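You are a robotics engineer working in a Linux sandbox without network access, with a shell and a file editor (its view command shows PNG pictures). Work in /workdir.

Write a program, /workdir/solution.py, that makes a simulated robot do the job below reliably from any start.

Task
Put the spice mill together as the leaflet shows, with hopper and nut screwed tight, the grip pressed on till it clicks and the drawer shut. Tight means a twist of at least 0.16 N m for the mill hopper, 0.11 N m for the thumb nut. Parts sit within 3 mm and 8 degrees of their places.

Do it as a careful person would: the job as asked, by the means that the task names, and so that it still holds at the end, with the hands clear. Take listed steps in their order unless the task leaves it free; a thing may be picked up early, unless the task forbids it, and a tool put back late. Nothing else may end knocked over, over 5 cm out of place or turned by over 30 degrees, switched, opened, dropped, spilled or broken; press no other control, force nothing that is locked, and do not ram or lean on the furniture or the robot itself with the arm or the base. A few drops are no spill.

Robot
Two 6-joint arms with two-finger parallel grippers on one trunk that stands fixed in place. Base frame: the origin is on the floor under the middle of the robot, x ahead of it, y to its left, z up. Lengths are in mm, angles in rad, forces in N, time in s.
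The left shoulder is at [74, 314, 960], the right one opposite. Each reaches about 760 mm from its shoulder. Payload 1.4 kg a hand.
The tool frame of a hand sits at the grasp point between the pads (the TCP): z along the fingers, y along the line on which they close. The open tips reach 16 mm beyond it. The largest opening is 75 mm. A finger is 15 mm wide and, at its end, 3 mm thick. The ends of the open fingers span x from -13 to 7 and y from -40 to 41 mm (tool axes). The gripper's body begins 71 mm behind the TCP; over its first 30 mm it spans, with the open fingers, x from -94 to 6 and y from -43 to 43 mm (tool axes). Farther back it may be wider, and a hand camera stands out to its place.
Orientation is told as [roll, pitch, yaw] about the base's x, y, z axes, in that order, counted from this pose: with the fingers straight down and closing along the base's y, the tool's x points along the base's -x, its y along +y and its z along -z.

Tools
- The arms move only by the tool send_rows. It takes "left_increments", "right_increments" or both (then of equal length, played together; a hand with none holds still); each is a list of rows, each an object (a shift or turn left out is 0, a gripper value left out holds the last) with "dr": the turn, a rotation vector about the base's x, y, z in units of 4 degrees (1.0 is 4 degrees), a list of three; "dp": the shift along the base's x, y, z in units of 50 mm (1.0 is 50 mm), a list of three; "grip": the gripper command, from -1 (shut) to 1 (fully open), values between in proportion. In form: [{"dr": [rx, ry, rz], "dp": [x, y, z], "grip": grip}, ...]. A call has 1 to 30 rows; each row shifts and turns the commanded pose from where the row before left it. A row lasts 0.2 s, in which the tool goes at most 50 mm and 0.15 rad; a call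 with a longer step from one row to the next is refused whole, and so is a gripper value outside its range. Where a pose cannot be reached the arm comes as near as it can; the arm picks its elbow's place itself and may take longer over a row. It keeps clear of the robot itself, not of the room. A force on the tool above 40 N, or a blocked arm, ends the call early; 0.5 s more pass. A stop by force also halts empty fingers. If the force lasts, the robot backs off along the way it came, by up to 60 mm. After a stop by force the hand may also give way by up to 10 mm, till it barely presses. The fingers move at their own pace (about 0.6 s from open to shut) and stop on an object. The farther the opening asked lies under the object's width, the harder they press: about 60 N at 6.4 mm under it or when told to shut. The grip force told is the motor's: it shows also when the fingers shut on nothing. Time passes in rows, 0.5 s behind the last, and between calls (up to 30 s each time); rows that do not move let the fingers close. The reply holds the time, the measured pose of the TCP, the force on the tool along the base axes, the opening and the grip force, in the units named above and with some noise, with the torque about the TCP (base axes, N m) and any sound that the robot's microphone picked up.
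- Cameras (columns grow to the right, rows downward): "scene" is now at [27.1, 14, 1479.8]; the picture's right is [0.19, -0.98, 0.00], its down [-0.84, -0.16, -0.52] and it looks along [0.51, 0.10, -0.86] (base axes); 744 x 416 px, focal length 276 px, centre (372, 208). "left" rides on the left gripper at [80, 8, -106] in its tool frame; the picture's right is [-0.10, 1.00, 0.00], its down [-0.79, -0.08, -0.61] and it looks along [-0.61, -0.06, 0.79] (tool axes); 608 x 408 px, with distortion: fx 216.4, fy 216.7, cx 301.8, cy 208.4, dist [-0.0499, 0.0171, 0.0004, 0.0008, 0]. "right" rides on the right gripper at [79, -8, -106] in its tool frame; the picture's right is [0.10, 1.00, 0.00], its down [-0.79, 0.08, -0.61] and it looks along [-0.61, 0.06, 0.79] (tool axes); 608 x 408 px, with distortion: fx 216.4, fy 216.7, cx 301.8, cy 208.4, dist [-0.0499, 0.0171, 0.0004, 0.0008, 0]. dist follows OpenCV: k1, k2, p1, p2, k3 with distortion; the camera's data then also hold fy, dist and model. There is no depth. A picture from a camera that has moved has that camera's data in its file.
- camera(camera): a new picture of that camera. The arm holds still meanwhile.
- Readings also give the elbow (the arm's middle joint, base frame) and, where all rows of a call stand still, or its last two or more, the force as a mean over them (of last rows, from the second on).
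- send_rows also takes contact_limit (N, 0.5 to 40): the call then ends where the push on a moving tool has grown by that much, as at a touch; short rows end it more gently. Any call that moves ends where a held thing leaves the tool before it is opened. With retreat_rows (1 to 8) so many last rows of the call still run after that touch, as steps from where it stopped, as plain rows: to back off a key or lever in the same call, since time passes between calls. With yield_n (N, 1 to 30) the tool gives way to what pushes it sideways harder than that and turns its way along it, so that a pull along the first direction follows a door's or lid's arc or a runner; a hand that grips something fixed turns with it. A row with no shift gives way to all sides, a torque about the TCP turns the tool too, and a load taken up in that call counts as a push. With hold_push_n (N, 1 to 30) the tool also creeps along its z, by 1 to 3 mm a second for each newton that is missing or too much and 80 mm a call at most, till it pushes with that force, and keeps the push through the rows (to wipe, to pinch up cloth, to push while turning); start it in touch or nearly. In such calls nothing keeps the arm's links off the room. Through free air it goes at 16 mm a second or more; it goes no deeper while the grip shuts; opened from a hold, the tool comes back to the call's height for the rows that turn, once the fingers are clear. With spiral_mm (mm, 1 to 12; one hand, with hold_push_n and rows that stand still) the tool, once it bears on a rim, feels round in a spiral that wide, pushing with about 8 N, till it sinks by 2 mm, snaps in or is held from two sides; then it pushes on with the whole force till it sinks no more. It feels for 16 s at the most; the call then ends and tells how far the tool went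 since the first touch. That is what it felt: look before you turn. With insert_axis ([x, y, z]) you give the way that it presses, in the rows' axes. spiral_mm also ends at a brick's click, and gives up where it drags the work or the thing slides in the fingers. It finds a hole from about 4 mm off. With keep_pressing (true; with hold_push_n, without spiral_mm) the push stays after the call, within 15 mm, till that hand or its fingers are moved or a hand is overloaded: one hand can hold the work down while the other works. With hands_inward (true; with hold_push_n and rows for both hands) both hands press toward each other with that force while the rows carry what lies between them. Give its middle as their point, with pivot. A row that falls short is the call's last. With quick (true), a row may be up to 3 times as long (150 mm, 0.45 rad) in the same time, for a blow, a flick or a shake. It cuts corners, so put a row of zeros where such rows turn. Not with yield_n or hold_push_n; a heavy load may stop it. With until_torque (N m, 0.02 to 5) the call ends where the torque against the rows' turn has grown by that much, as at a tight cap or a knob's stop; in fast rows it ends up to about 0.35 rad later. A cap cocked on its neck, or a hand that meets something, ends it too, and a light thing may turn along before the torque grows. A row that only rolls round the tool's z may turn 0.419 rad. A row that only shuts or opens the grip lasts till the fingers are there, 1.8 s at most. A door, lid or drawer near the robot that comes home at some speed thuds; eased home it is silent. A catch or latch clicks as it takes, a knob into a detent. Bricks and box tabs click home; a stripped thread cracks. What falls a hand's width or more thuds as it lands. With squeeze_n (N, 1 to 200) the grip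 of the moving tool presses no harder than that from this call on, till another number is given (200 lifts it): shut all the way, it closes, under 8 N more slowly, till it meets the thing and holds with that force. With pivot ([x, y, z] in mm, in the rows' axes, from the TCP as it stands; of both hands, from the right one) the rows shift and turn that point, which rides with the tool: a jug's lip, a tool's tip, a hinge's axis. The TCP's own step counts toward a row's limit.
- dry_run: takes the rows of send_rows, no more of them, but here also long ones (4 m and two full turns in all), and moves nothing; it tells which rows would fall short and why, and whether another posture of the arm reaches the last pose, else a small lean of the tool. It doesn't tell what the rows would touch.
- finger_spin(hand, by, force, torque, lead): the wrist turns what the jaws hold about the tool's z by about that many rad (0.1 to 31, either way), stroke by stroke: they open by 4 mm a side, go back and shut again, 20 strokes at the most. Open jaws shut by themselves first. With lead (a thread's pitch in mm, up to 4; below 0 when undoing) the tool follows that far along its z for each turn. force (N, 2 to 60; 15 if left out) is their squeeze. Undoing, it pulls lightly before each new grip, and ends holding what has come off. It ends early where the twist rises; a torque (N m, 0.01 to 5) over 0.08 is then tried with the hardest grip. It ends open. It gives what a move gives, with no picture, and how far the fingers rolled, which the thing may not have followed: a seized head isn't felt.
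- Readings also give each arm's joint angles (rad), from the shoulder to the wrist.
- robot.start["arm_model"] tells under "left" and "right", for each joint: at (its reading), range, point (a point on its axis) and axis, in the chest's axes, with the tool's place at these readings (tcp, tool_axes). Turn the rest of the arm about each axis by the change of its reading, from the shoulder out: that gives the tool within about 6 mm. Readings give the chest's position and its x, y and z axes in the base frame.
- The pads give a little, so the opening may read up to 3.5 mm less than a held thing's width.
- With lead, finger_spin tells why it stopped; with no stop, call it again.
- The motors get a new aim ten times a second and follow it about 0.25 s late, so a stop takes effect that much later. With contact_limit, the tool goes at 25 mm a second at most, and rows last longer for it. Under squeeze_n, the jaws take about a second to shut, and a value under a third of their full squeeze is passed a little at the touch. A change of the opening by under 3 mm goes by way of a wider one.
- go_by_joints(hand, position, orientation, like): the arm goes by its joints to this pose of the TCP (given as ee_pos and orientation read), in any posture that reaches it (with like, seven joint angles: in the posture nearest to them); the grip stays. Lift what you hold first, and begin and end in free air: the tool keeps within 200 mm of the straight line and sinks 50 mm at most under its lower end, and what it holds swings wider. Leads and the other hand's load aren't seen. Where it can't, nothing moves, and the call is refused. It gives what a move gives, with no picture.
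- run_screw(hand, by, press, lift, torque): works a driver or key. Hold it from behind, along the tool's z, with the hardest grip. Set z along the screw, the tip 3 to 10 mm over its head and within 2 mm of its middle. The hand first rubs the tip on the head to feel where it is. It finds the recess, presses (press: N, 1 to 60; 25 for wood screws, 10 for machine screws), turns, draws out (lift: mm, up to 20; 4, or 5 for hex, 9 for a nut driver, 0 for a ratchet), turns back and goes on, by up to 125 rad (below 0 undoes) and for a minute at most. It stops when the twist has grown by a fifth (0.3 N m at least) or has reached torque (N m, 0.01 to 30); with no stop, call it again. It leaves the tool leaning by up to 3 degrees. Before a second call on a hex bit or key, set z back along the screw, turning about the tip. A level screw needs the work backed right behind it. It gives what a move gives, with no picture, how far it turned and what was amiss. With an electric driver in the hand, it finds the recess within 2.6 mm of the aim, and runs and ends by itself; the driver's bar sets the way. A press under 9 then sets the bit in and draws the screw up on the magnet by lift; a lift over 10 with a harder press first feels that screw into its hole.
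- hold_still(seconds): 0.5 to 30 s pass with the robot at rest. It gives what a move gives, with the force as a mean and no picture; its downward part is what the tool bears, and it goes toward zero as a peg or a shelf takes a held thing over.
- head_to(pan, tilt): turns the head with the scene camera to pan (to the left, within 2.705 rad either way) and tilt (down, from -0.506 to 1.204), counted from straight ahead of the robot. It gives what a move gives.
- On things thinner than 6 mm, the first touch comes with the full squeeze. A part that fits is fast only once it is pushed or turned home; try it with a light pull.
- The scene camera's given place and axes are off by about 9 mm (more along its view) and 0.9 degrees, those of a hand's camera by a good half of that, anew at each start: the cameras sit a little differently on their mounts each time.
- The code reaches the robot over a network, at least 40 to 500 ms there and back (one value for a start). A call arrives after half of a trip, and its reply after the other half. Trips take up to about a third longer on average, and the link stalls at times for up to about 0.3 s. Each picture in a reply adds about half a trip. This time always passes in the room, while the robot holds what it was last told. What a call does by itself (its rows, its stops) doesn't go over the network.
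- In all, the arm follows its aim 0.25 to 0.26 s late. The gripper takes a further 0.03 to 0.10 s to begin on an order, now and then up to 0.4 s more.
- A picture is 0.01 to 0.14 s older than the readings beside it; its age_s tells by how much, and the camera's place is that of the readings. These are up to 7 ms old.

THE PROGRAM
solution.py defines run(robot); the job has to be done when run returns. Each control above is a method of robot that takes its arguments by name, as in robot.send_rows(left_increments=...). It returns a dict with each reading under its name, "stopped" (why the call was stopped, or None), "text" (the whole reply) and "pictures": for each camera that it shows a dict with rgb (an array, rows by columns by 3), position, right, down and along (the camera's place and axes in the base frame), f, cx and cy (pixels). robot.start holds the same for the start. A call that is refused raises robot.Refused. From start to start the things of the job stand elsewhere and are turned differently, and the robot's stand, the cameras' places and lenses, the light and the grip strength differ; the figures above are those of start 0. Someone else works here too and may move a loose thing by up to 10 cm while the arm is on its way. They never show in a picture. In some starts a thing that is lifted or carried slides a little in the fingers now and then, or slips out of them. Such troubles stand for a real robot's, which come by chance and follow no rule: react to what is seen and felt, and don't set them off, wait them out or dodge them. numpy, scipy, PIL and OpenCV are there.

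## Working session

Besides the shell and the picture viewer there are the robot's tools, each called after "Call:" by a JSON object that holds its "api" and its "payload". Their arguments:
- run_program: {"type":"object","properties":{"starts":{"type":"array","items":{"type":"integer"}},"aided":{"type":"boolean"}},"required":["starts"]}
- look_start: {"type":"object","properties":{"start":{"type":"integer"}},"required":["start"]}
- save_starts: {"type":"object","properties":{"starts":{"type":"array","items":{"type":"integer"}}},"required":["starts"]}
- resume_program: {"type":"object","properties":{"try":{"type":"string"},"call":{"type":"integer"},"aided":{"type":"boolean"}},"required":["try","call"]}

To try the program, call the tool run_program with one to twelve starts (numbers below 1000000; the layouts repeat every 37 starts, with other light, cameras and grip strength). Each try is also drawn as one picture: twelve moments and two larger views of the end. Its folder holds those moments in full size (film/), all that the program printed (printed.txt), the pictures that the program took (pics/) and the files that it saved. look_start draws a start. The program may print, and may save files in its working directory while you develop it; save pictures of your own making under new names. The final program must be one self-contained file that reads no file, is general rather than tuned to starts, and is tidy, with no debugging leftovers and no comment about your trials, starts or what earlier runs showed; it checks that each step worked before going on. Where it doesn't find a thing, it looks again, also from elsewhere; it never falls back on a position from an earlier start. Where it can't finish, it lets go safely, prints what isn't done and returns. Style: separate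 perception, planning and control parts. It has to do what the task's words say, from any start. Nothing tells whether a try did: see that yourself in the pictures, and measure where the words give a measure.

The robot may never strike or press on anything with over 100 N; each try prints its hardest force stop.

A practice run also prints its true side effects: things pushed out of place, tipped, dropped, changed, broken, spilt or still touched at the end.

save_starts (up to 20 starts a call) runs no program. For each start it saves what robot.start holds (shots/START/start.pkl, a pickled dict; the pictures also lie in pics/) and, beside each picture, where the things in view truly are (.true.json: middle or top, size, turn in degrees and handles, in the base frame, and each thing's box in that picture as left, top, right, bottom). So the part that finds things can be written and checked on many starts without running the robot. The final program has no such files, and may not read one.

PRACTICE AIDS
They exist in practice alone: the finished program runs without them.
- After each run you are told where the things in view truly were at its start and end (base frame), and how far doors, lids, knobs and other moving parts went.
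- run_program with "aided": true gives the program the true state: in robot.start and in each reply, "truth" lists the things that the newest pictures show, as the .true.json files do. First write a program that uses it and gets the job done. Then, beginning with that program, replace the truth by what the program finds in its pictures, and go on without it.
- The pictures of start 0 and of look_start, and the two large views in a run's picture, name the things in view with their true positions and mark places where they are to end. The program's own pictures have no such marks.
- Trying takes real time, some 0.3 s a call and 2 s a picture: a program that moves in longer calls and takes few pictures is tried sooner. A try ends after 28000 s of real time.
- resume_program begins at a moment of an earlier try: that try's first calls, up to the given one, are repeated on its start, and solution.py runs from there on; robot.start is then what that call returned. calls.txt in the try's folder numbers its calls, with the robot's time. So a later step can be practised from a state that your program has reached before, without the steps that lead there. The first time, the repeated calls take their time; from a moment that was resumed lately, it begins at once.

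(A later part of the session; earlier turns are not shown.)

Call:
{"api": "run_program", "payload": {"starts": [3,13,9,34], "aided": true}}

```text
start 3: the program ran to its end; ended at 174 s after 112 calls; force stops 0; side effects: none; picture: runs/009_start3/film.png
truly, at the start (base frame, mm): spice mill case middle [399.0, 102.0, 796.0], turned -90.0 degrees; spice drawer middle [300.0, -2.0, 774.0], turned -133.0 degrees; ring burr middle [249.0, 407.0, 764.0], turned 163.0 degrees; burr spindle middle [444.0, 262.0, 814.0], turned -90.0 degrees; hopper cover middle [421.0, 350.0, 762.0], turned 121.0 degrees; thrust collar middle [245.0, 223.0, 757.0], turned 159.0 degrees; mill crank middle [429.0, -68.0, 766.0], turned 27.0 degrees; mill hopper middle [294.0, 352.0, 777.0], turned 48.0 degrees; thumb nut middle [390.0, -218.0, 762.0], turned -57.0 degrees; crank grip middle [243.0, -30.0, 771.0], turned 26.0 degrees; pastry board middle [354.0, 102.0, 753.0], turned -90.0 degrees; mill leaflet middle [658.0, 102.0, 873.0], turned -90.0 degrees
truly, at the end (base frame, mm): spice mill case middle [399.0, 102.0, 796.0], turned -90.0 degrees; spice drawer middle [300.0, -2.0, 774.0], turned -133.0 degrees; ring burr middle [249.0, 407.0, 764.0], turned 163.0 degrees; burr spindle middle [444.0, 262.0, 814.0], turned -90.0 degrees; hopper cover middle [421.0, 350.0, 762.0], turned 121.0 degrees; thrust collar middle [245.0, 223.0, 757.0], turned 159.0 degrees; mill crank middle [429.0, -68.0, 766.0], turned 27.0 degrees; mill hopper middle [294.0, 352.0, 777.0], turned 48.0 degrees; thumb nut middle [390.0, -218.0, 762.0], turned -57.0 degrees; crank grip middle [243.0, -30.0, 771.0], turned 26.0 degrees; pastry board middle [354.0,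 102.0, 753.0], turned -90.0 degrees
snap 0 scene 
snap 1 left case
snap 2 left case
snap 3 left case
snap 4 left case
snap 5 left case
snap 6 left case
snap 7 left case
snap 8 left case
snap 9 left case
snap 10 left case
snap 11 left case
snap 12 left case
snap 13 left case
snap 14 left case
snap 15 left case
snap 16 left case
snap 17 left case
snap 18 left case
snap 19 left case
snap 20 left case
snap 21 left case
snap 22 left case
snap 23 left case
snap 24 left case
snap 25 left case
snap 26 left case
snap 27 right case
snap 28 right case
snap 29 right case
snap 30 right case
snap 31 right case
snap 32 right case
snap 33 right case
snap 34 right case
snap 35 right case
snap 36 right case
snap 37 right case
snap 38 right case
snap 39 right case
snap 40 right case
snap 41 right case
snap 42 right case
snap 43 right case
snap 44 right case
snap 45 right case
snap 46 right case
snap 47 right case
snap 48 right case
snap 49 right case
snap 50 right case
snap 51 right case
snap 52 right case

start 13: the program ran to its end; ended at 211 s after 111 calls; force stops 0; side effects: none; picture: runs/009_start13/film.png
truly, at the start (base frame, mm): spice mill case middle [469.0, 31.0, 796.0], turned -90.0 degrees; spice drawer middle [333.0, -90.0, 774.0], turned -77.0 degrees; ring burr middle [457.0, 233.0, 764.0], turned -117.0 degrees; burr spindle middle [514.0, 191.0, 814.0], turned -90.0 degrees; hopper cover middle [367.0, 203.0, 762.0], turned -85.0 degrees; thrust collar middle [320.0, 313.0, 757.0], turned 155.0 degrees; mill crank middle [535.0, -211.0, 766.0], turned -113.0 degrees; mill hopper middle [420.0, 314.0, 777.0], turned -167.0 degrees; thumb nut middle [493.0, -129.0, 762.0], turned -92.0 degrees; crank grip middle [404.0, -273.0,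 771.0], turned -76.0 degrees; pastry board middle [424.0, 31.0, 753.0], turned -90.0 degrees
truly, at the end (base frame, mm): spice mill case middle [469.0, 31.0, 796.0], turned -90.0 degrees; spice drawer middle [333.0, -90.0, 774.0], turned -77.0 degrees; ring burr middle [457.0, 233.0, 764.0], turned -117.0 degrees; burr spindle middle [514.0, 191.0, 814.0], turned -90.0 degrees; hopper cover middle [367.0, 203.0, 762.0], turned -85.0 degrees; thrust collar middle [320.0, 313.0, 757.0], turned 155.0 degrees; mill crank middle [535.0, -211.0, 766.0], turned -113.0 degrees; mill hopper middle [420.0, 314.0, 777.0], turned -167.0 degrees; thumb nut middle [493.0, -129.0, 762.0], turned -92.0 degrees; crank grip middle [404.0, -273.0, 771.0], turned -76.0 degrees
snap 0 scene 
snap 1 left case
snap 2 left case
snap 3 left case
snap 4 left case
snap 5 left case
snap 6 left case
snap 7 left case
snap 8 left case
snap 9 left case
snap 10 left case
snap 11 left case
snap 12 left case
snap 13 left case
snap 14 left case
snap 15 left case
snap 16 left case
snap 17 left case
snap 18 left case
snap 19 left case
snap 20 left case
snap 21 left case
snap 22 left case
snap 23 left case
snap 24 left case
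snap 25 left case
snap 26 left case
snap 27 right case
snap 28 right case
snap 29 right case
snap 30 right case
snap 31 right case
snap 32 right case
snap 33 right case
snap 34 right case
snap 35 right case
snap 36 right case
snap 37 right case
snap 38 right case
snap 39 right case
snap 40 right case
snap 41 right case
snap 42 right case
snap 43 right case
snap 44 right case
snap 45 right case
snap 46 right case
snap 47 right case
snap 48 right case
snap 49 right case
snap 50 right case
snap 51 right case
snap 52 right case

start 9: the program ran to its end; ended at 170 s after 111 calls; force stops 0; side effects: none; picture: runs/009_start9/film.png
truly, at the start (base frame, mm): spice mill case middle [365.0, -126.0, 796.0], turned 42.0 degrees; spice drawer middle [474.0, -322.0, 774.0], turned 61.0 degrees; ring burr middle [423.0, 328.0, 760.0], turned 81.0 degrees; burr spindle middle [479.0, 156.0, 814.0], turned -90.0 degrees; hopper cover middle [501.0, 235.0, 762.0], turned 54.0 degrees; thrust collar middle [359.0, 177.0, 757.0], turned -147.0 degrees; mill crank middle [339.0, -362.0, 761.0], turned 92.0 degrees; mill hopper middle [299.0, 50.0, 777.0], turned -77.0 degrees; thumb nut middle [261.0, -214.0, 762.0], turned -96.0 degrees; crank grip middle [497.0, -185.0, 771.0], turned -121.0 degrees; pastry board middle [389.0, -4.0, 753.0], turned -90.0 degrees; mill leaflet middle [695.0, -20.0, 873.0], turned -90.0 degrees
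truly, at the end (base frame, mm): spice mill case middle [365.0, -126.0, 796.0], turned 42.0 degrees; spice drawer middle [474.0, -322.0, 774.0], turned 61.0 degrees; ring burr middle [423.0, 328.0, 760.0], turned 81.0 degrees; burr spindle middle [479.0, 156.0, 814.0], turned -90.0 degrees; hopper cover middle [501.0, 235.0, 762.0], turned 54.0 degrees; thrust collar middle [359.0, 177.0, 757.0], turned -147.0 degrees; mill crank middle [339.0, -362.0, 761.0], turned 92.0 degrees; mill hopper middle [299.0, 50.0, 777.0], turned -77.0 degrees; thumb nut middle [261.0, -214.0, 762.0], turned -96.0 degrees; crank grip middle [497.0, -185.0, 771.0], turned -121.0 degrees
snap 0 scene 
snap 1 left case
snap 2 left case
snap 3 left case
snap 4 left case
snap 5 left case
snap 6 left case
snap 7 left case
snap 8 left case
snap 9 left case
snap 10 left case
snap 11 left case
snap 12 left case
snap 13 left case
snap 14 left case
snap 15 left case
snap 16 left case
snap 17 left case
snap 18 left case
snap 19 left case
snap 20 left case
snap 21 left case
snap 22 left case
snap 23 left case
snap 24 left case
snap 25 left case
snap 26 left case
snap 27 right case
snap 28 right case
snap 29 right case
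snap 30 right case
snap 31 right case
snap 32 right case
snap 33 right case
snap 34 right case
snap 35 right case
snap 36 right case
snap 37 right case
snap 38 right case
snap 39 right case
snap 40 right case
snap 41 right case
snap 42 right case
snap 43 right case
snap 44 right case
snap 45 right case
snap 46 right case
snap 47 right case
snap 48 right case
snap 49 right case
snap 50 right case
snap 51 right case
snap 52 right case

start 34: the program ran to its end; ended at 170 s after 111 calls; force stops 0; side effects: none; picture: runs/009_start34/film.png
truly, at the start (base frame, mm): spice mill case middle [434.0, 66.0, 796.0], turned -90.0 degrees; spice drawer middle [345.0, -87.0, 774.0], turned -127.0 degrees; ring burr middle [356.0, 224.0, 764.0], turned -45.0 degrees; burr spindle middle [479.0, 226.0, 814.0], turned -90.0 degrees; hopper cover middle [260.0, 127.0, 762.0], turned 33.0 degrees; thrust collar middle [403.0, 283.0, 757.0], turned -172.0 degrees; mill crank middle [434.0, -272.0, 754.0], turned -172.0 degrees; mill hopper middle [473.0, 370.0, 777.0], turned -138.0 degrees; thumb nut middle [344.0, -289.0, 750.0], turned 134.0 degrees; crank grip middle [472.0, -204.0, 771.0], turned 177.0 degrees; pastry board middle [389.0, 66.0, 753.0], turned -90.0 degrees
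truly, at the end (base frame, mm): spice mill case middle [434.0, 66.0, 796.0], turned -90.0 degrees; spice drawer middle [345.0, -87.0, 774.0], turned -127.0 degrees; ring burr middle [356.0, 224.0, 764.0], turned -45.0 degrees; burr spindle middle [479.0, 226.0, 814.0], turned -90.0 degrees; hopper cover middle [260.0, 127.0, 762.0], turned 33.0 degrees; thrust collar middle [403.0, 283.0, 757.0], turned -172.0 degrees; mill crank middle [434.0, -272.0, 754.0], turned -172.0 degrees; mill hopper middle [473.0, 370.0, 777.0], turned -138.0 degrees; thumb nut middle [344.0, -289.0, 750.0], turned 134.0 degrees; crank grip middle [472.0, -204.0, 771.0], turned 177.0 degrees
snap 0 scene 
snap 1 left case
snap 2 left case
snap 3 left case
snap 4 left case
snap 5 left case
snap 6 left case
snap 7 left case
snap 8 left case
snap 9 left case
snap 10 left case
snap 11 left case
snap 12 left case
snap 13 left case
snap 14 left case
snap 15 left case
snap 16 left case
snap 17 left case
snap 18 left case
snap 19 left case
snap 20 left case
snap 21 left case
snap 22 left case
snap 23 left case
snap 24 left case
snap 25 left case
snap 26 left case
snap 27 right case
snap 28 right case
snap 29 right case
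snap 30 right case
snap 31 right case
snap 32 right case
snap 33 right case
snap 34 right case
snap 35 right case
snap 36 right case
snap 37 right case
snap 38 right case
snap 39 right case
snap 40 right case
snap 41 right case
snap 42 right case
snap 43 right case
snap 44 right case
snap 45 right case
snap 46 right case
snap 47 right case
snap 48 right case
snap 49 right case
snap 50 right case
snap 51 right case
snap 52 right case
```

```bash
ls /workdir/runs
```

```text
002_start1
004_start0
005_start0
006_start9
007_start31
007_start32
008_start31
009_start13
009_start3
009_start34
009_start9
```

```bash
cd /workdir; ls; ls dev src runs; cat src/p1_math.py
```

```text
dev
k0.py
mont.py
pics
runs
shots
solution.py
src
start0
tab.py
tab2.py
v
dev:
__pycache__
kin.py
m_all.py
m_case.py
m_fing.py
mfit.py
o1.txt
o2.txt
sv.py

runs:
002_start1
004_start0
005_start0
006_start9
007_start31
007_start32
008_start31
009_start13
009_start3
009_start34
009_start9

src:
__pycache__
p1_math.py
"""Assembles the spice mill in the order of its leaflet.

Lengths are in mm, angles in rad, poses are 4 x 4 matrices.  The file has these parts:
geometry, models, perception, planning, control and the job itself.
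"""
import itertools
from dataclasses import dataclass

import cv2
import numpy as np
from scipy import ndimage
from scipy.spatial import ConvexHull
from scipy.spatial.transform import Rotation

# ======================================================================================
# Geometry
# ======================================================================================

X, Y, Z = np.eye(3)
norm = np.linalg.norm


def unit(v):
    v = np.asarray(v, float)
    return v / np.maximum(norm(v, axis=-1, keepdims=True), 1e-12)


def rot(vector):
    """Rotation matrix of a rotation vector."""
    return cv2.Rodrigues(np.array(vector, float))[0]


def rotvec(matrix):
    return Rotation.from_matrix(matrix[:3, :3]).as_rotvec()


def pose(position=(0, 0, 0), rotation=None):
    out = np.eye(4)
    out[:3, 3] = position
    if rotation is not None:
        out[:3, :3] = rotation
    return out


def inv(frame):
    return pose(-frame[:3, :3].T @ frame[:3, 3], frame[:3, :3].T)


def apply(frame, points):
    return np.asarray(points, float) @ frame[:3, :3].T + frame[:3, 3]


def shifted(frame, shift):
    return pose(frame[:3, 3] + shift, frame[:3, :3])


def turned(frame, vector, about):
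    """The frame turned by a rotation vector about a point."""
    turn = rot(vector)
    return pose(about + turn @ (frame[:3, 3] - about), turn @ frame[:3, :3])


def swing(a, b):
    """The shortest rotation vector that takes direction a to direction b."""
    axis = np.cross(a, b)
    if norm(axis) < 1e-9 and np.dot(a, b) < 0:
        return np.pi * unit(np.cross(a, X if abs(a[0]) < 0.9 else Y))
    return unit(axis) * np.arctan2(norm(axis), np.dot(a, b))


def angle_between(a, b):
    return np.arctan2(norm(np.cross(a, b)), np.dot(a, b))


def heading(v):
    return np.arctan2(v[1], v[0])


def level(angle):
    """The horizontal unit vector with that heading."""
    return np.array([np.cos(angle), np.sin(angle), 0.0])


def wrap(angle, period=2 * np.pi):
    return (angle + period / 2) % period - period / 2


class Hull:
    """A convex solid, given by its corners."""

    def __init__(self, corners, material):
        self.corners, self.material = np.array(corners, float), material
        hull = ConvexHull(self.corners)
        self.planes = np.unique(hull.equations.round(6), axis=0)
        self.creases = []
        for i, others in enumerate(hull.neighbors):
            for j in others[others > i]:
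                normals = hull.equations[[i, j], :3]
                if normals[0] @ normals[1] < 0.9999:
                    a, b = self.corners[np.intersect1d(hull.simplices[i], hull.simplices[j])]
                    self.creases.append((a, b, unit(normals.sum(0))))

    def cast(self, eye, rays):
        """Distance and surface normal where each ray meets the solid."""
        slope = rays @ self.planes[:, :3].T
        slope[slope == 0] = 1e-12
        t = -(self.planes[:, :3] @ eye + self.planes[:, 3]) / slope
        entries = np.where(slope < 0, t, -np.inf)
        near, far = entries.max(1), np.where(slope > 0, t, np.inf).min(1)
        return np.where((near < far) & (near > 0), near, np.inf), self.planes[entries.argmax(1), :3]

    def edges(self, eye, spacing):
        """Points on the edges, with their tangents and outward directions."""
        return [line_samples(a, b, out, spacing) for a, b, out in self.creases]


class Lathe:
    """A solid of revolution; its profile runs counter-clockwise through (radius, height)."""

    def __init__(self, profile, material, place=None):
        self.profile, self.material = np.array(profile, float), material
        self.place = np.eye(4) if place is None else place
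        a, b = self.profile, np.roll(self.profile, -1, 0)
        normals = unit((b - a)[:, ::-1] * [1, -1])
        before = np.roll(normals, 1, 0)
        self.rings = [(p, unit(n + m), n, m) for p, n, m in zip(a, normals, before) if p[0] > 0]
        real = a[:, 0] + b[:, 0] > 0
        self.a, self.b, self.normals = a[real], b[real], normals[real]
        around = np.array([level(t) for t in np.arange(16) * np.pi / 8])
        self.corners = apply(self.place, np.vstack([r * around + z * Z for r, z in a]))

    def cast(self, eye, rays):
        eye, rays = apply(inv(self.place), eye), rays @ self.place[:3, :3]
        (r0, z0), (r1, z1) = self.a.T, self.b.T
        flat = z0 == z1
        taper = (r1 - r0) / np.where(flat, 1, z1 - z0)
        radius, rise = r0 + taper * (eye[2] - z0), rays[:, 2:]
        across, toward = 1 - rise ** 2, rays[:, :2] @ eye[:2, None]
        qa, qb = across - (taper * rise) ** 2, toward - radius * taper * rise
        with np.errstate(all="ignore"):
            root = np.sqrt(qb ** 2 - qa * (eye[:2] @ eye[:2] - radius ** 2))
            t = np.stack([(-qb - root) / qa, (-qb + root) / qa])
            height = eye[2] + t * rise
            t = np.where((height - z0) * (height - z1) < 0, t, np.inf)
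            t = np.where(t > 0, t, np.inf).min(0)
            plane = (z0[flat] - eye[2]) / rise
            reach = eye[:2] @ eye[:2] + plane * (2 * toward + plane * across)
            on_ring = (reach - r0[flat] ** 2) * (reach - r1[flat] ** 2) < 0
            t[:, flat] = np.where(on_ring & (plane > 0), plane, np.inf)
        near, normal = t.min(1), self.normals[t.argmin(1)]
        radial = unit(eye[:2] + rays[:, :2] * np.minimum(near, 1e6)[:, None])
        return near, np.c_[radial * normal[:, :1], normal[:, 1]] @ self.place[:3, :3].T

    def edges(self, eye, spacing):
        eye, found = apply(inv(self.place), eye), []
        for (r, z), out, _, _ in self.rings:
            count = max(10, int(2 * np.pi * r / spacing))
            t = (np.arange(count) + 0.5) * 2 * np.pi / count
            radial = np.c_[np.cos(t), np.sin(t), 0 * t]
            found.append((r * radial + z * Z, np.cross(Z, radial), out[0] * radial + out[1] * Z))
        for a, b, n in zip(self.a, self.b, self.normals):
            cosine = (n @ a - n[1] * eye[2]) / (n[0] * norm(eye[:2]) + 1e-9)
            if n[0] > 0.05 and abs(cosine) < 1:
                for side in (-1, 1):
                    radial = level(heading(eye) + side * np.arccos(cosine))
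                    found.append(line_samples(a[0] * radial + a[1] * Z, b[0] * radial + b[1] * Z,
                                              n[0] * radial + n[1] * Z, spacing))
        turn = self.place[:3, :3].T
        return [(apply(self.place, p), t @ turn, n @ turn) for p, t, n in found]


def line_samples(a, b, outward, spacing):
    count = int(norm(b - a) / spacing + 0.5)
    steps = (np.arange(count)[:, None] + 0.5) / max(count, 1)
    return a + steps * (b - a), np.tile(unit(b - a), (count, 1)), np.tile(outward, (count, 1))


def box(xs, ys, zs, material):
    return Hull(list(itertools.product(xs, ys, zs)), material)


class Shape:
    """A rigid thing made of solids."""

    def __init__(self, *solids):
        self.solids = solids
        self.balls = []
        for solid in solids:
            middle = (solid.corners.min(0) + solid.corners.max(0)) / 2
            self.balls.append((middle, 1.02 * norm(solid.corners - middle, axis=1).max()))
        self.corners = np.vstack([solid.corners for solid in solids])
        self.low, self.high = self.corners.min(0), self.corners.max(0)
        self.middle = (self.low + self.high) / 2
        self.radius = norm(self.corners - self.middle, axis=1).max()


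def cast(things, rays):
    """Shoots rays from the origin at (shape, pose) pairs: distance, normal, material, thing."""
    depth, normals = np.full(len(rays), np.inf), np.zeros((len(rays), 3))
    material, owner = np.zeros(len(rays), int), np.full(len(rays), -1)
    for index, (shape, frame) in enumerate(things):
        eye, local = inv(frame)[:3, 3], rays @ frame[:3, :3]
        for solid, (middle, radius) in zip(shape.solids, shape.balls):
            to_ball = middle - eye
            near = np.flatnonzero(to_ball @ to_ball - (local @ to_ball) ** 2 < radius ** 2)
            if len(near):
                t, normal = solid.cast(eye, local[near])
                hit = t < depth[near]
                near = near[hit]
                depth[near], normals[near] = t[hit], normal[hit] @ frame[:3, :3].T
                material[near], owner[near] = solid.material, index
    return depth, normals, material, owner
```

```bash
cd /workdir; cat dev/kin.py; cat dev/mfit.py; cat solution.py
```

```text
import numpy as np, pickle, os
from scipy.spatial.transform import Rotation as Rot
DOWN=np.diag([-1.,1,-1])
BASE={'left':np.array([60.,300,960]),'right':np.array([60.,-300,960])}
L1=264.;L2=np.hypot(245,60);A2=np.arctan2(60,245)
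LO=np.array([-2.5,-1.536,0.24,-1.536,-1.536,-2.059]);HI=np.array([2.5,2.059,3.054,1.536,1.536,2.059])
def rv(v): return Rot.from_rotvec(v).as_matrix()
def lg(R): return Rot.from_matrix(R).as_rotvec()
def rx(a): return rv([a,0,0])
def ry(a): return rv([0,a,0])
def rz(a): return rv([0,0,a])
def T(R=np.eye(3),p=(0,0,0)):
    M=np.eye(4);M[:3,:3]=R;M[:3,3]=p;return M
inv=np.linalg.inv
def fk(h,q):
    a,q2,q3,q4,ph,ps=q
    e=np.array([20,0,0])+ry(q2)@[0,0,L1]
    j4=e+ry(q2+q3-np.pi/2)@[245,0,60]
    th=q2+q3+q4-np.pi
    w=j4+ry(th)@[0,0,-74]
    R=ry(th)@rx(ph)@rz(ps)@DOWN
    p=w+R@[44,0,166.27]
    return T(rz(a)@R,BASE[h]+rz(a)@p)
def ik(h,M):
    R=M[:3,:3];w=M[:3,3]-R@[44,0,166.27]-BASE[h]
    a=np.arctan2(w[1],w[0]);w=rz(-a)@w
    th,ph,ps=Rot.from_matrix(rz(-a)@R@DOWN).as_euler('YXZ')
    j=w+ry(th)@[0,0,74]-[20,0,0]
    d=np.hypot(j[0],j[2])
    c=(d*d-L1*L1-L2*L2)/(2*L1*L2)
    if abs(c)>1: return None
    b=np.arccos(c)
    q2=np.arctan2(j[0],j[2])-np.arctan2(L2*np.sin(b),L1+L2*np.cos(b))
    q3=b+A2
    return np.array([a,q2,q3,th+np.pi-q2-q3,ph,ps])
def ok(h,M,m=0.05):
    q=ik(h,M)
    return q is not None and (q>LO+m).all() and (q<HI-m).all() and q[2]>0.55
def qread(r,h):
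    j=r[h+'_joint angles'];s=1 if h=='left' else -1
    return np.array([-s*j[0],j[1],j[3],j[4],s*(j[5]-np.pi/2),s*j[6]])
def pread(r,h):
    return T(Rot.from_euler('xyz',r[h+'_orientation']).as_matrix()@DOWN,r[h+'_ee_pos'])
def tool(p,yaw=0,pitch=0,roll=0):
    return T(rz(yaw)@ry(-pitch)@rx(roll)@DOWN,p)
class Dev:
    def __init__(s,robot):
        s.robot=robot;s.r=robot.start;s.cmd={h:pread(s.r,h) for h in BASE};s.n=0;s.truth={}
        s.note(s.r)
    def note(s,r):
        for t in r.get('truth') or []: s.truth[t['name']]=t
    def pose(s,h): return pread(s.r,h)
    def show(s,h,tag=''):
        r=s.r;print(tag,'t',r['time'],r[h+'_ee_pos'],r[h+'_orientation'],'F',r[h+'_ft_force'],'M',r[h+'_torque'],'gap',r[h+'_finger_gap'],r[h+'_grip_force'],r['stopped'],{k:v for k,v in r.items() if not k.startswith(('left_','right_','chest','head','stops so','left joints','right joints')) and k not in('text','pictures','truth','time','stopped','arm_model')} or '')
    def rows(s,h,rows,**kw):
        for i in range(0,len(rows),30):
            s.r=s.robot.send_rows(**{h+'_increments':rows[i:i+30]},**kw)
            if s.r['stopped']:
                s.show(h,'STOP');s.cmd[h]=s.pose(h);return False
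        return True
    def path(s,h,Ms,step=45,**kw):
        rows=[];c=s.cmd[h]
        for M in Ms:
            dp=M[:3,3]-c[:3,3];dr=lg(M[:3,:3]@c[:3,:3].T)
            n=max(1,int(np.ceil(max(np.linalg.norm(dp)/step,np.linalg.norm(dr)/0.14))))
            rows+=[dict(dp=(dp/n/50).tolist(),dr=(np.degrees(dr)/n/4).tolist())]*n
            c=M
        s.cmd[h]=c
        return s.rows(h,rows,**kw)
    def line(s,h,M,**kw): return s.path(h,[M],**kw)
    def jpath(s,h,A,B):
        qa,qb=ik(h,A),ik(h,B)
        n=max(1,int(np.ceil(max(np.abs(qa-qb).max()/0.1,np.linalg.norm(A[:3,3]-B[:3,3])/40))))
        return [fk(h,qa+(qb-qa)*k/n) for k in range(1,n+1)]
    def go(s,h,M,z=None):
        if not ok(h,M,0.0): print('unreachable',M[:3,3],ik(h,M));return False
        c=s.cmd[h]
        if z is None: return s.path(h,s.jpath(h,c,M))
        def up(X):
            Y=X.copy();Y[2,3]=max(z,X[2,3])
            for k in range(40):
                if ok(h,Y,0.0): break
                d=Y[:3,3]-BASE[h];ax=np.cross(d,[0,0,1]);Y[:3,:3]=rv(0.04*ax/np.linalg.norm(ax))@Y[:3,:3]
            return Y
        A,B=up(c),up(M)
        return s.path(h,s.jpath(h,c,A)+s.jpath(h,A,B)+s.jpath(h,B,M))
    def shift(s,h,d,**kw):
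        M=s.cmd[h].copy();M[:3,3]+=d;return s.line(h,M,**kw)
    def grip(s,h,gap,**kw):
        return s.rows(h,[dict(grip=float(np.clip(gap/37.5-1,-1,1)))],**kw)
    def snap(s,h,tag=''):
        r=s.robot.camera(camera=h);s.note(r)
        d=dict(pic=r['pictures'][h],cam=h,read={k:v for k,v in s.r.items() if k!='pictures'},truth=dict(s.truth),tag=tag,cmd=dict(s.cmd))
        pickle.dump(d,open('snap_%03d.pkl'%s.n,'wb'));print('snap',s.n,h,tag);s.n+=1
        return d
def camtool(h,eye,target,yaw=None,off=0.25):
    """tool pose with the camera at eye and target `off` rad from the camera's axis, on the free side of the picture"""
    d=np.array(target,float)-eye;yaw=np.arctan2(d[1],d[0]) if yaw is None else yaw
    pitch=np.arctan2(np.hypot(d[0],d[1]),-d[2])-0.656+off
    M=tool([0,0,0],yaw,pitch);M[:3,3]=eye-M[:3,:3]@[80,8 if h=='left' else -8,-106]
    return M
def hand_pts(h,gap=75):
    P=[]
    for s in(-1,1):
        for t in np.linspace(0,1,6):
            for x in (7,-13-70*t):
                for y in (gap/2,gap/2+3+25*t): P.append([x,s*y,16-87*t])
    for x in(-94,-44,6):
        for y in(-50,0,50): P.append([x,y,-71])
    c=np.array([80,8 if h=='left' else -8,-106]);d=np.array([-.79,0,-.61]);a=np.array([-.61,0,.79])
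    for i in(-22,0,22):
        for j in(-22,0,22):
            for k in(3,-25): P.append(c+[0,i,0]+j*d+k*a)
    return np.array(P,float)
def clear(h,M,truth,gap=75,m=10):
    P=hand_pts(h,gap)@M[:3,:3].T+M[:3,3]
    if P[:,2].min()<752+m: return False
    for n,t in truth.items():
        if n in('pastry board','mill leaflet'): continue
        L=(P-t['centre'])@rz(np.radians(t['yaw']))
        if ((np.abs(L[:,0])<t['size'][0]/2+m)&(np.abs(L[:,1])<t['size'][1]/2+m)&(P[:,2]<t['foot_top_z'][1]+m)).any(): return False
    x0=truth['burr spindle']['centre'][0]+117
    if (P[:,0]>x0+(P[:,2]-740)*0.25-20).any(): return False
    return True
import sys; sys.path.insert(0,'/workdir/src'); sys.path.insert(0,'/workdir/dev')
from p1_math import *
from sv import load,tile
from scipy.spatial import cKDTree
np.set_printoptions(precision=2,suppress=True,linewidth=170)
class Cam:
    def __init__(s,p):
        s.rgb=p['rgb'].astype(np.float32);s.f=np.array([p['f'],p.get('fy',p['f'])]);s.c=np.array([p['cx'],p['cy']])+OFF
        s.dist=np.array(p.get('dist',np.zeros(5)),float);s.K=np.array([[s.f[0],0,s.c[0]],[0,s.f[1],s.c[1]],[0,0,1]])
        s.pose=pose(p['position'],Rotation.from_matrix(np.array([p['right'],p['down'],p['along']]).T).as_matrix())
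    def proj(s,P):
        x,y=(P[...,:2]/P[...,2:]).T;r=x*x+y*y;k1,k2,p1,p2,_=s.dist;g=1+r*(k1+k2*r)
        return np.stack([x*g+2*p1*x*y+p2*(r+2*x*x),y*g+p1*(r+2*y*y)+2*p2*x*y],-1)*s.f+s.c
    def rays(s,uv):
        u=cv2.undistortPoints(uv.reshape(-1,1,2).astype(float),s.K,s.dist)[:,0];return unit(np.c_[u,np.ones(len(u))])
OFF=0.0
def samples(cam,shape,M,px=2.5,occ=()):
    eye=inv(M)[:3,3];sp=px*norm(apply(M,shape.middle))/cam.f[0]
    E=[e for so in shape.solids for e in so.edges(eye,sp)]
    P,Tn,N=[np.vstack([e[k] for e in E]) for k in range(3)]
    Pc=apply(M,P);k=Pc[:,2]>15;P,Tn,N,Pc=P[k],Tn[k],N[k],Pc[k]
    uv=cam.proj(Pc);h,w=cam.rgb.shape[:2]
    k=(uv[:,0]>4)&(uv[:,0]<w-5)&(uv[:,1]>4)&(uv[:,1]<h-5)&(norm(Pc[:,:2],axis=1)<2*Pc[:,2]);P,Tn,N,Pc,uv=P[k],Tn[k],N[k],Pc[k],uv[k]
    Q=Pc;things=[(shape,M)]+list(occ)
    d,_,_,_=cast(things,unit(Q));k=d>norm(Q,axis=1)-0.3;P,Tn,Pc,uv=P[k],Tn[k],Pc[k],uv[k]
    if not len(P): return P,uv,uv
    t=unit(cam.proj(apply(M,P+0.1*Tn))-uv);n=t[:,::-1]*[1,-1]
    da,na,ma,oa=cast(things,cam.rays(uv+0.8*n));db,nb,mb,ob=cast(things,cam.rays(uv-0.8*n))
    with np.errstate(all='ignore'):
        k=((ma!=mb)|((na*nb).sum(1)<0.8)|(np.abs(da-db)>6))&(oa<=0)&(ob<=0)
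    return P[k],uv[k],n[k]
def peaks(cam,uv,n,L):
    s=np.arange(-L-1,L+1.01,0.5);t=n[:,::-1]*[1,-1]
    pr=0
    for o in(-1,0,1):
        g=(uv[:,None]+s[None,:,None]*n[:,None]+o*t[:,None]).astype(np.float32)
        pr=pr+cv2.remap(cam.rgb,g[...,0],g[...,1],cv2.INTER_CUBIC,borderMode=cv2.BORDER_REPLICATE)/3
    pr=ndimage.gaussian_filter1d(pr,1.0,axis=1)
    g=norm(pr[:,2:]-pr[:,:-2],axis=2)/np.sqrt(3);br=pr[:,1:-1].mean(2);s=s[1:-1]
    a,b,c=g[:,:-2],g[:,1:-1],g[:,2:]
    pk=(b>a)&(b>=c);off=np.where(pk,0.25*(a-c)/np.minimum(a-2*b+c,-1e-6),0)
    st=b/(0.04*br[:,1:-1]+2.5);st=np.where(pk,st**2/(1+st**2),0)
    return s[1:-1]+off,st*np.minimum(1,b/b.max(1,keepdims=True)*2)
def step(M,x,c): 
    return shifted(turned(M,x[3:],c),x[:3])
def jac(cam,Pc,n,c):
    uv=cam.proj(Pc);G=np.stack([((cam.proj(Pc+0.01*e)-uv)*n).sum(1)/0.01 for e in np.eye(3)],1)
    return np.c_[G,np.cross(Pc-c,G)]
def search(cam,shape,M,R=16,occ=()):
    P,uv,n=samples(cam,shape,M,occ=occ)
    g=cv2.GaussianBlur(cam.rgb,(0,0),1.0);gx=cv2.Sobel(g,-1,1,0)/8;gy=cv2.Sobel(g,-1,0,1)/8;br=0.04*g.mean(2,keepdims=True)+2.5
    pad=lambda a:np.pad(a,((R+1,R+1),(R+1,R+1),(0,0)))
    gx,gy=pad(gx/br),pad(gy/br);S=0
    for (u,v),m in zip(uv.round().astype(int),n):
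        a=gx[v+1:v+2*R+2,u+1:u+2*R+2];b=gy[v+1:v+2*R+2,u+1:u+2*R+2]
        e=((a*m[0]+b*m[1])**2).mean(2);S=S+e/(1+(a*a+b*b).mean(2))
    S=cv2.GaussianBlur(S,(0,0),0.8)
    dv,du=np.array(np.unravel_index(S.argmax(),S.shape))-R
    c=apply(M,shape.middle);u0=cam.proj(c[None]);r=cam.rays(u0+[du,dv])[0]
    return turned(M,swing(unit(c),r),np.zeros(3))
def fit(cam,shape,M,sig=(4,3,2,1.5,1,0.8,0.7),occ=(),sp=8,sr=0.06):
    M0=M;x0=np.zeros(6)
    for s_ in sig:
        P,uv,n=samples(cam,shape,M,occ=occ);d,st=peaks(cam,uv,n,int(2.5*s_+1.5));c=apply(M,shape.middle)
        J=jac(cam,apply(M,P),n,c);x=np.zeros(6);I=np.diag([sp**-2.]*3+[sr**-2.]*3)
        for it in range(6):
            r=d-(J@x)[:,None];w=st*np.exp(-r*r/2/s_**2);W=w.sum(1);m=(w*d).sum(1)/(W+1e-9);W=W/(W+0.15)/s_**2/3
            x=np.linalg.solve(J.T@(J*W[:,None])+I,J.T@(W*m)-I@x0)
        M=step(M,x,c);x0+=x
    return M,(W*s_**2*3).mean()
def draw(cam,shape,M,sc=3,half=None,occ=(),extra=()):
    P,uv,n=samples(cam,shape,M,px=3,occ=occ)
    lo=np.maximum(uv.min(0)-8,0).astype(int);hi=(uv.max(0)+8).astype(int)
    im=cam.rgb[lo[1]:hi[1],lo[0]:hi[0],::-1];sc=half/max(im.shape[:2]) if half else sc
    im=(255*(im/255)**0.7).astype(np.uint8);im=cv2.resize(im,None,fx=sc,fy=sc,interpolation=cv2.INTER_CUBIC)
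    for u in (uv-lo+0.5)*sc-0.5: cv2.circle(im,tuple((u*16).astype(int)),14,(0,255,0),-1,cv2.LINE_AA,4)
    return im[::-1,::-1].copy()
def fitdims(build,dims,views,free,iters=5,prior=2.0,sig=(2,1.5,1,0.8,0.7),occ=lambda i:()):
    """views: list of [cam,M]"""
    d0=dict(dims)
    for s_ in sig:
        sh=build(dims);alt=[build({**dims,k:dims[k]+0.05}) for k in free]
        H=np.eye(len(free))/prior**2;g=np.array([d0[k]-dims[k] for k in free])/prior**2
        for i,v in enumerate(views):
            cam=v[0];v[1],_=fit(cam,sh,v[1],sig=(s_,s_),occ=occ(i));M=v[1]
            P,uv,n=samples(cam,sh,M,occ=occ(i));d,st=peaks(cam,uv,n,int(2.5*s_+1.5))
            w=st*np.exp(-d*d/2/s_**2);W=w.sum(1);m=(w*d).sum(1)/(W+1e-9);W=W/(W+0.15)/s_**2/3
            J=jac(cam,apply(M,P),n,apply(M,sh.middle));eye=inv(M)[:3,3];D=[]
            def dense(s):
                E=[e for so in s.solids for e in so.edges(eye,0.25)];return np.vstack([e[0] for e in E]),np.vstack([e[1] for e in E])
            def near(s):
                Q,Tq=dense(s);j=cKDTree(Q).query(P)[1];return Q[j]+Tq[j]*((P-Q[j])*Tq[j]).sum(1)[:,None]
            Q0=near(sh)
            for a in alt: D.append((((near(a)-Q0)@M[:3,:3].T)*J[:,:3]).sum(1)/0.05)
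            D=np.array(D).T;A=J.T@(J*W[:,None])+np.diag([1e-2]*3+[100]*3);B=J.T@(D*W[:,None]);Ai=np.linalg.inv(A)
            H+=D.T@(D*W[:,None])-B.T@Ai@B;g+=D.T@(W*m)-B.T@Ai@(J.T@(W*m))
        x=np.linalg.solve(H,g)
        for k,dx in zip(free,x): dims[k]+=1.3*np.clip(dx,-1.5,1.5)
    sd=np.sqrt(np.diag(np.linalg.inv(H)))
    print(' '.join('%s=%.2f(%.2f)'%(k,dims[k],s) for k,s in zip(free,sd)))
    return dims
def truepose(d,name,shape):
    t=d['truth'][name];R=rot(Z*np.radians(t['yaw']));c=np.array(t['centre'],float)
    M=pose(c-R@shape.middle,R)
    if t['tilt']==0: M[2,3]=t['foot_top_z'][0]-shape.low[2]
    return M
def fingers(gap,h):
    so=[]
    for s in(-1,1):
        so.append(Hull([[x,s*(gap/2+y),z] for x,z,t in((9,18,5),(-9,18,5),(9,-71,33),(-80,-71,33),(-80,-55,28)) for y in(-2,t)],9))
    so.append(box((-94,0),(-55,55),(-200,-66),9))
    y=8 if h=='left' else -8;k=-0.098 if h=='left' else 0.098
    C=pose([80,y,-106],Rotation.from_matrix(np.array([[k,.995,0],[-.787,k*.79,-.613],[-.61,k*.61,.79]]).T).as_matrix())
    return [(Shape(*so),inv(C))]
import sys; sys.path.insert(0,'/workdir/dev')
from kin import *
import mfit
def run(robot):
    D=Dev(robot);rng=np.random.default_rng(1)
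    park={'left':tool([250,450,1000]),'right':tool([250,-450,1000])}
    for h in park: D.go(h,park[h])
    D.snap('scene')
    t=D.truth;c=np.array(t['spice mill case']['centre'])
    pts=c+np.array([[x,y,z] for x in(-60,0,60) for y in(-60,0,60) for z in(-40,35)])
    for h in('left','right'):
        n=0;occ=mfit.fingers(75,h);cam=mfit.Cam(robot.start['pictures'][h])
        for k in range(100000):
            p=np.array([rng.uniform(250,600),c[1]+rng.uniform(-300,300),rng.uniform(790,1000)])
            az=np.arctan2(*(p-BASE[h])[1::-1])
            M=tool(p,az+rng.uniform(-1.8,1.8),rng.choice([0,rng.uniform(-0.2,0.7)]))
            if not ok(h,M) or not clear(h,M,t,m=25) or ik(h,M)[0]*(1 if h=='left' else -1)>0.3: continue
            P=mfit.apply(occ[0][1]@inv(M),pts)
            if P[:,2].min()<60: continue
            uv=cam.proj(P);v=(uv[:,0]>5)&(uv[:,0]<603)&(uv[:,1]>5)&(uv[:,1]<400)&np.isinf(mfit.cast(occ,mfit.unit(P))[0])&(np.abs(P[:,0])<1.5*P[:,2])
            if v.mean()<0.85 or np.linalg.norm(P.mean(0))>330: continue
            D.go(h,M,z=950);D.snap(h,'case');n+=1
            if n%4==0:
                for d in ([6,0,0,0],[0,6,0,0],[-6,-6,0,0.1],[0,0,0,-0.1]):
                    N=D.cmd[h].copy();N[:3,3]+=d[:3];N[:3,:3]=rz(d[3])@N[:3,:3];D.line(h,N);D.snap(h,'case')
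            if n==14: break
        D.go(h,park[h],z=950)
```

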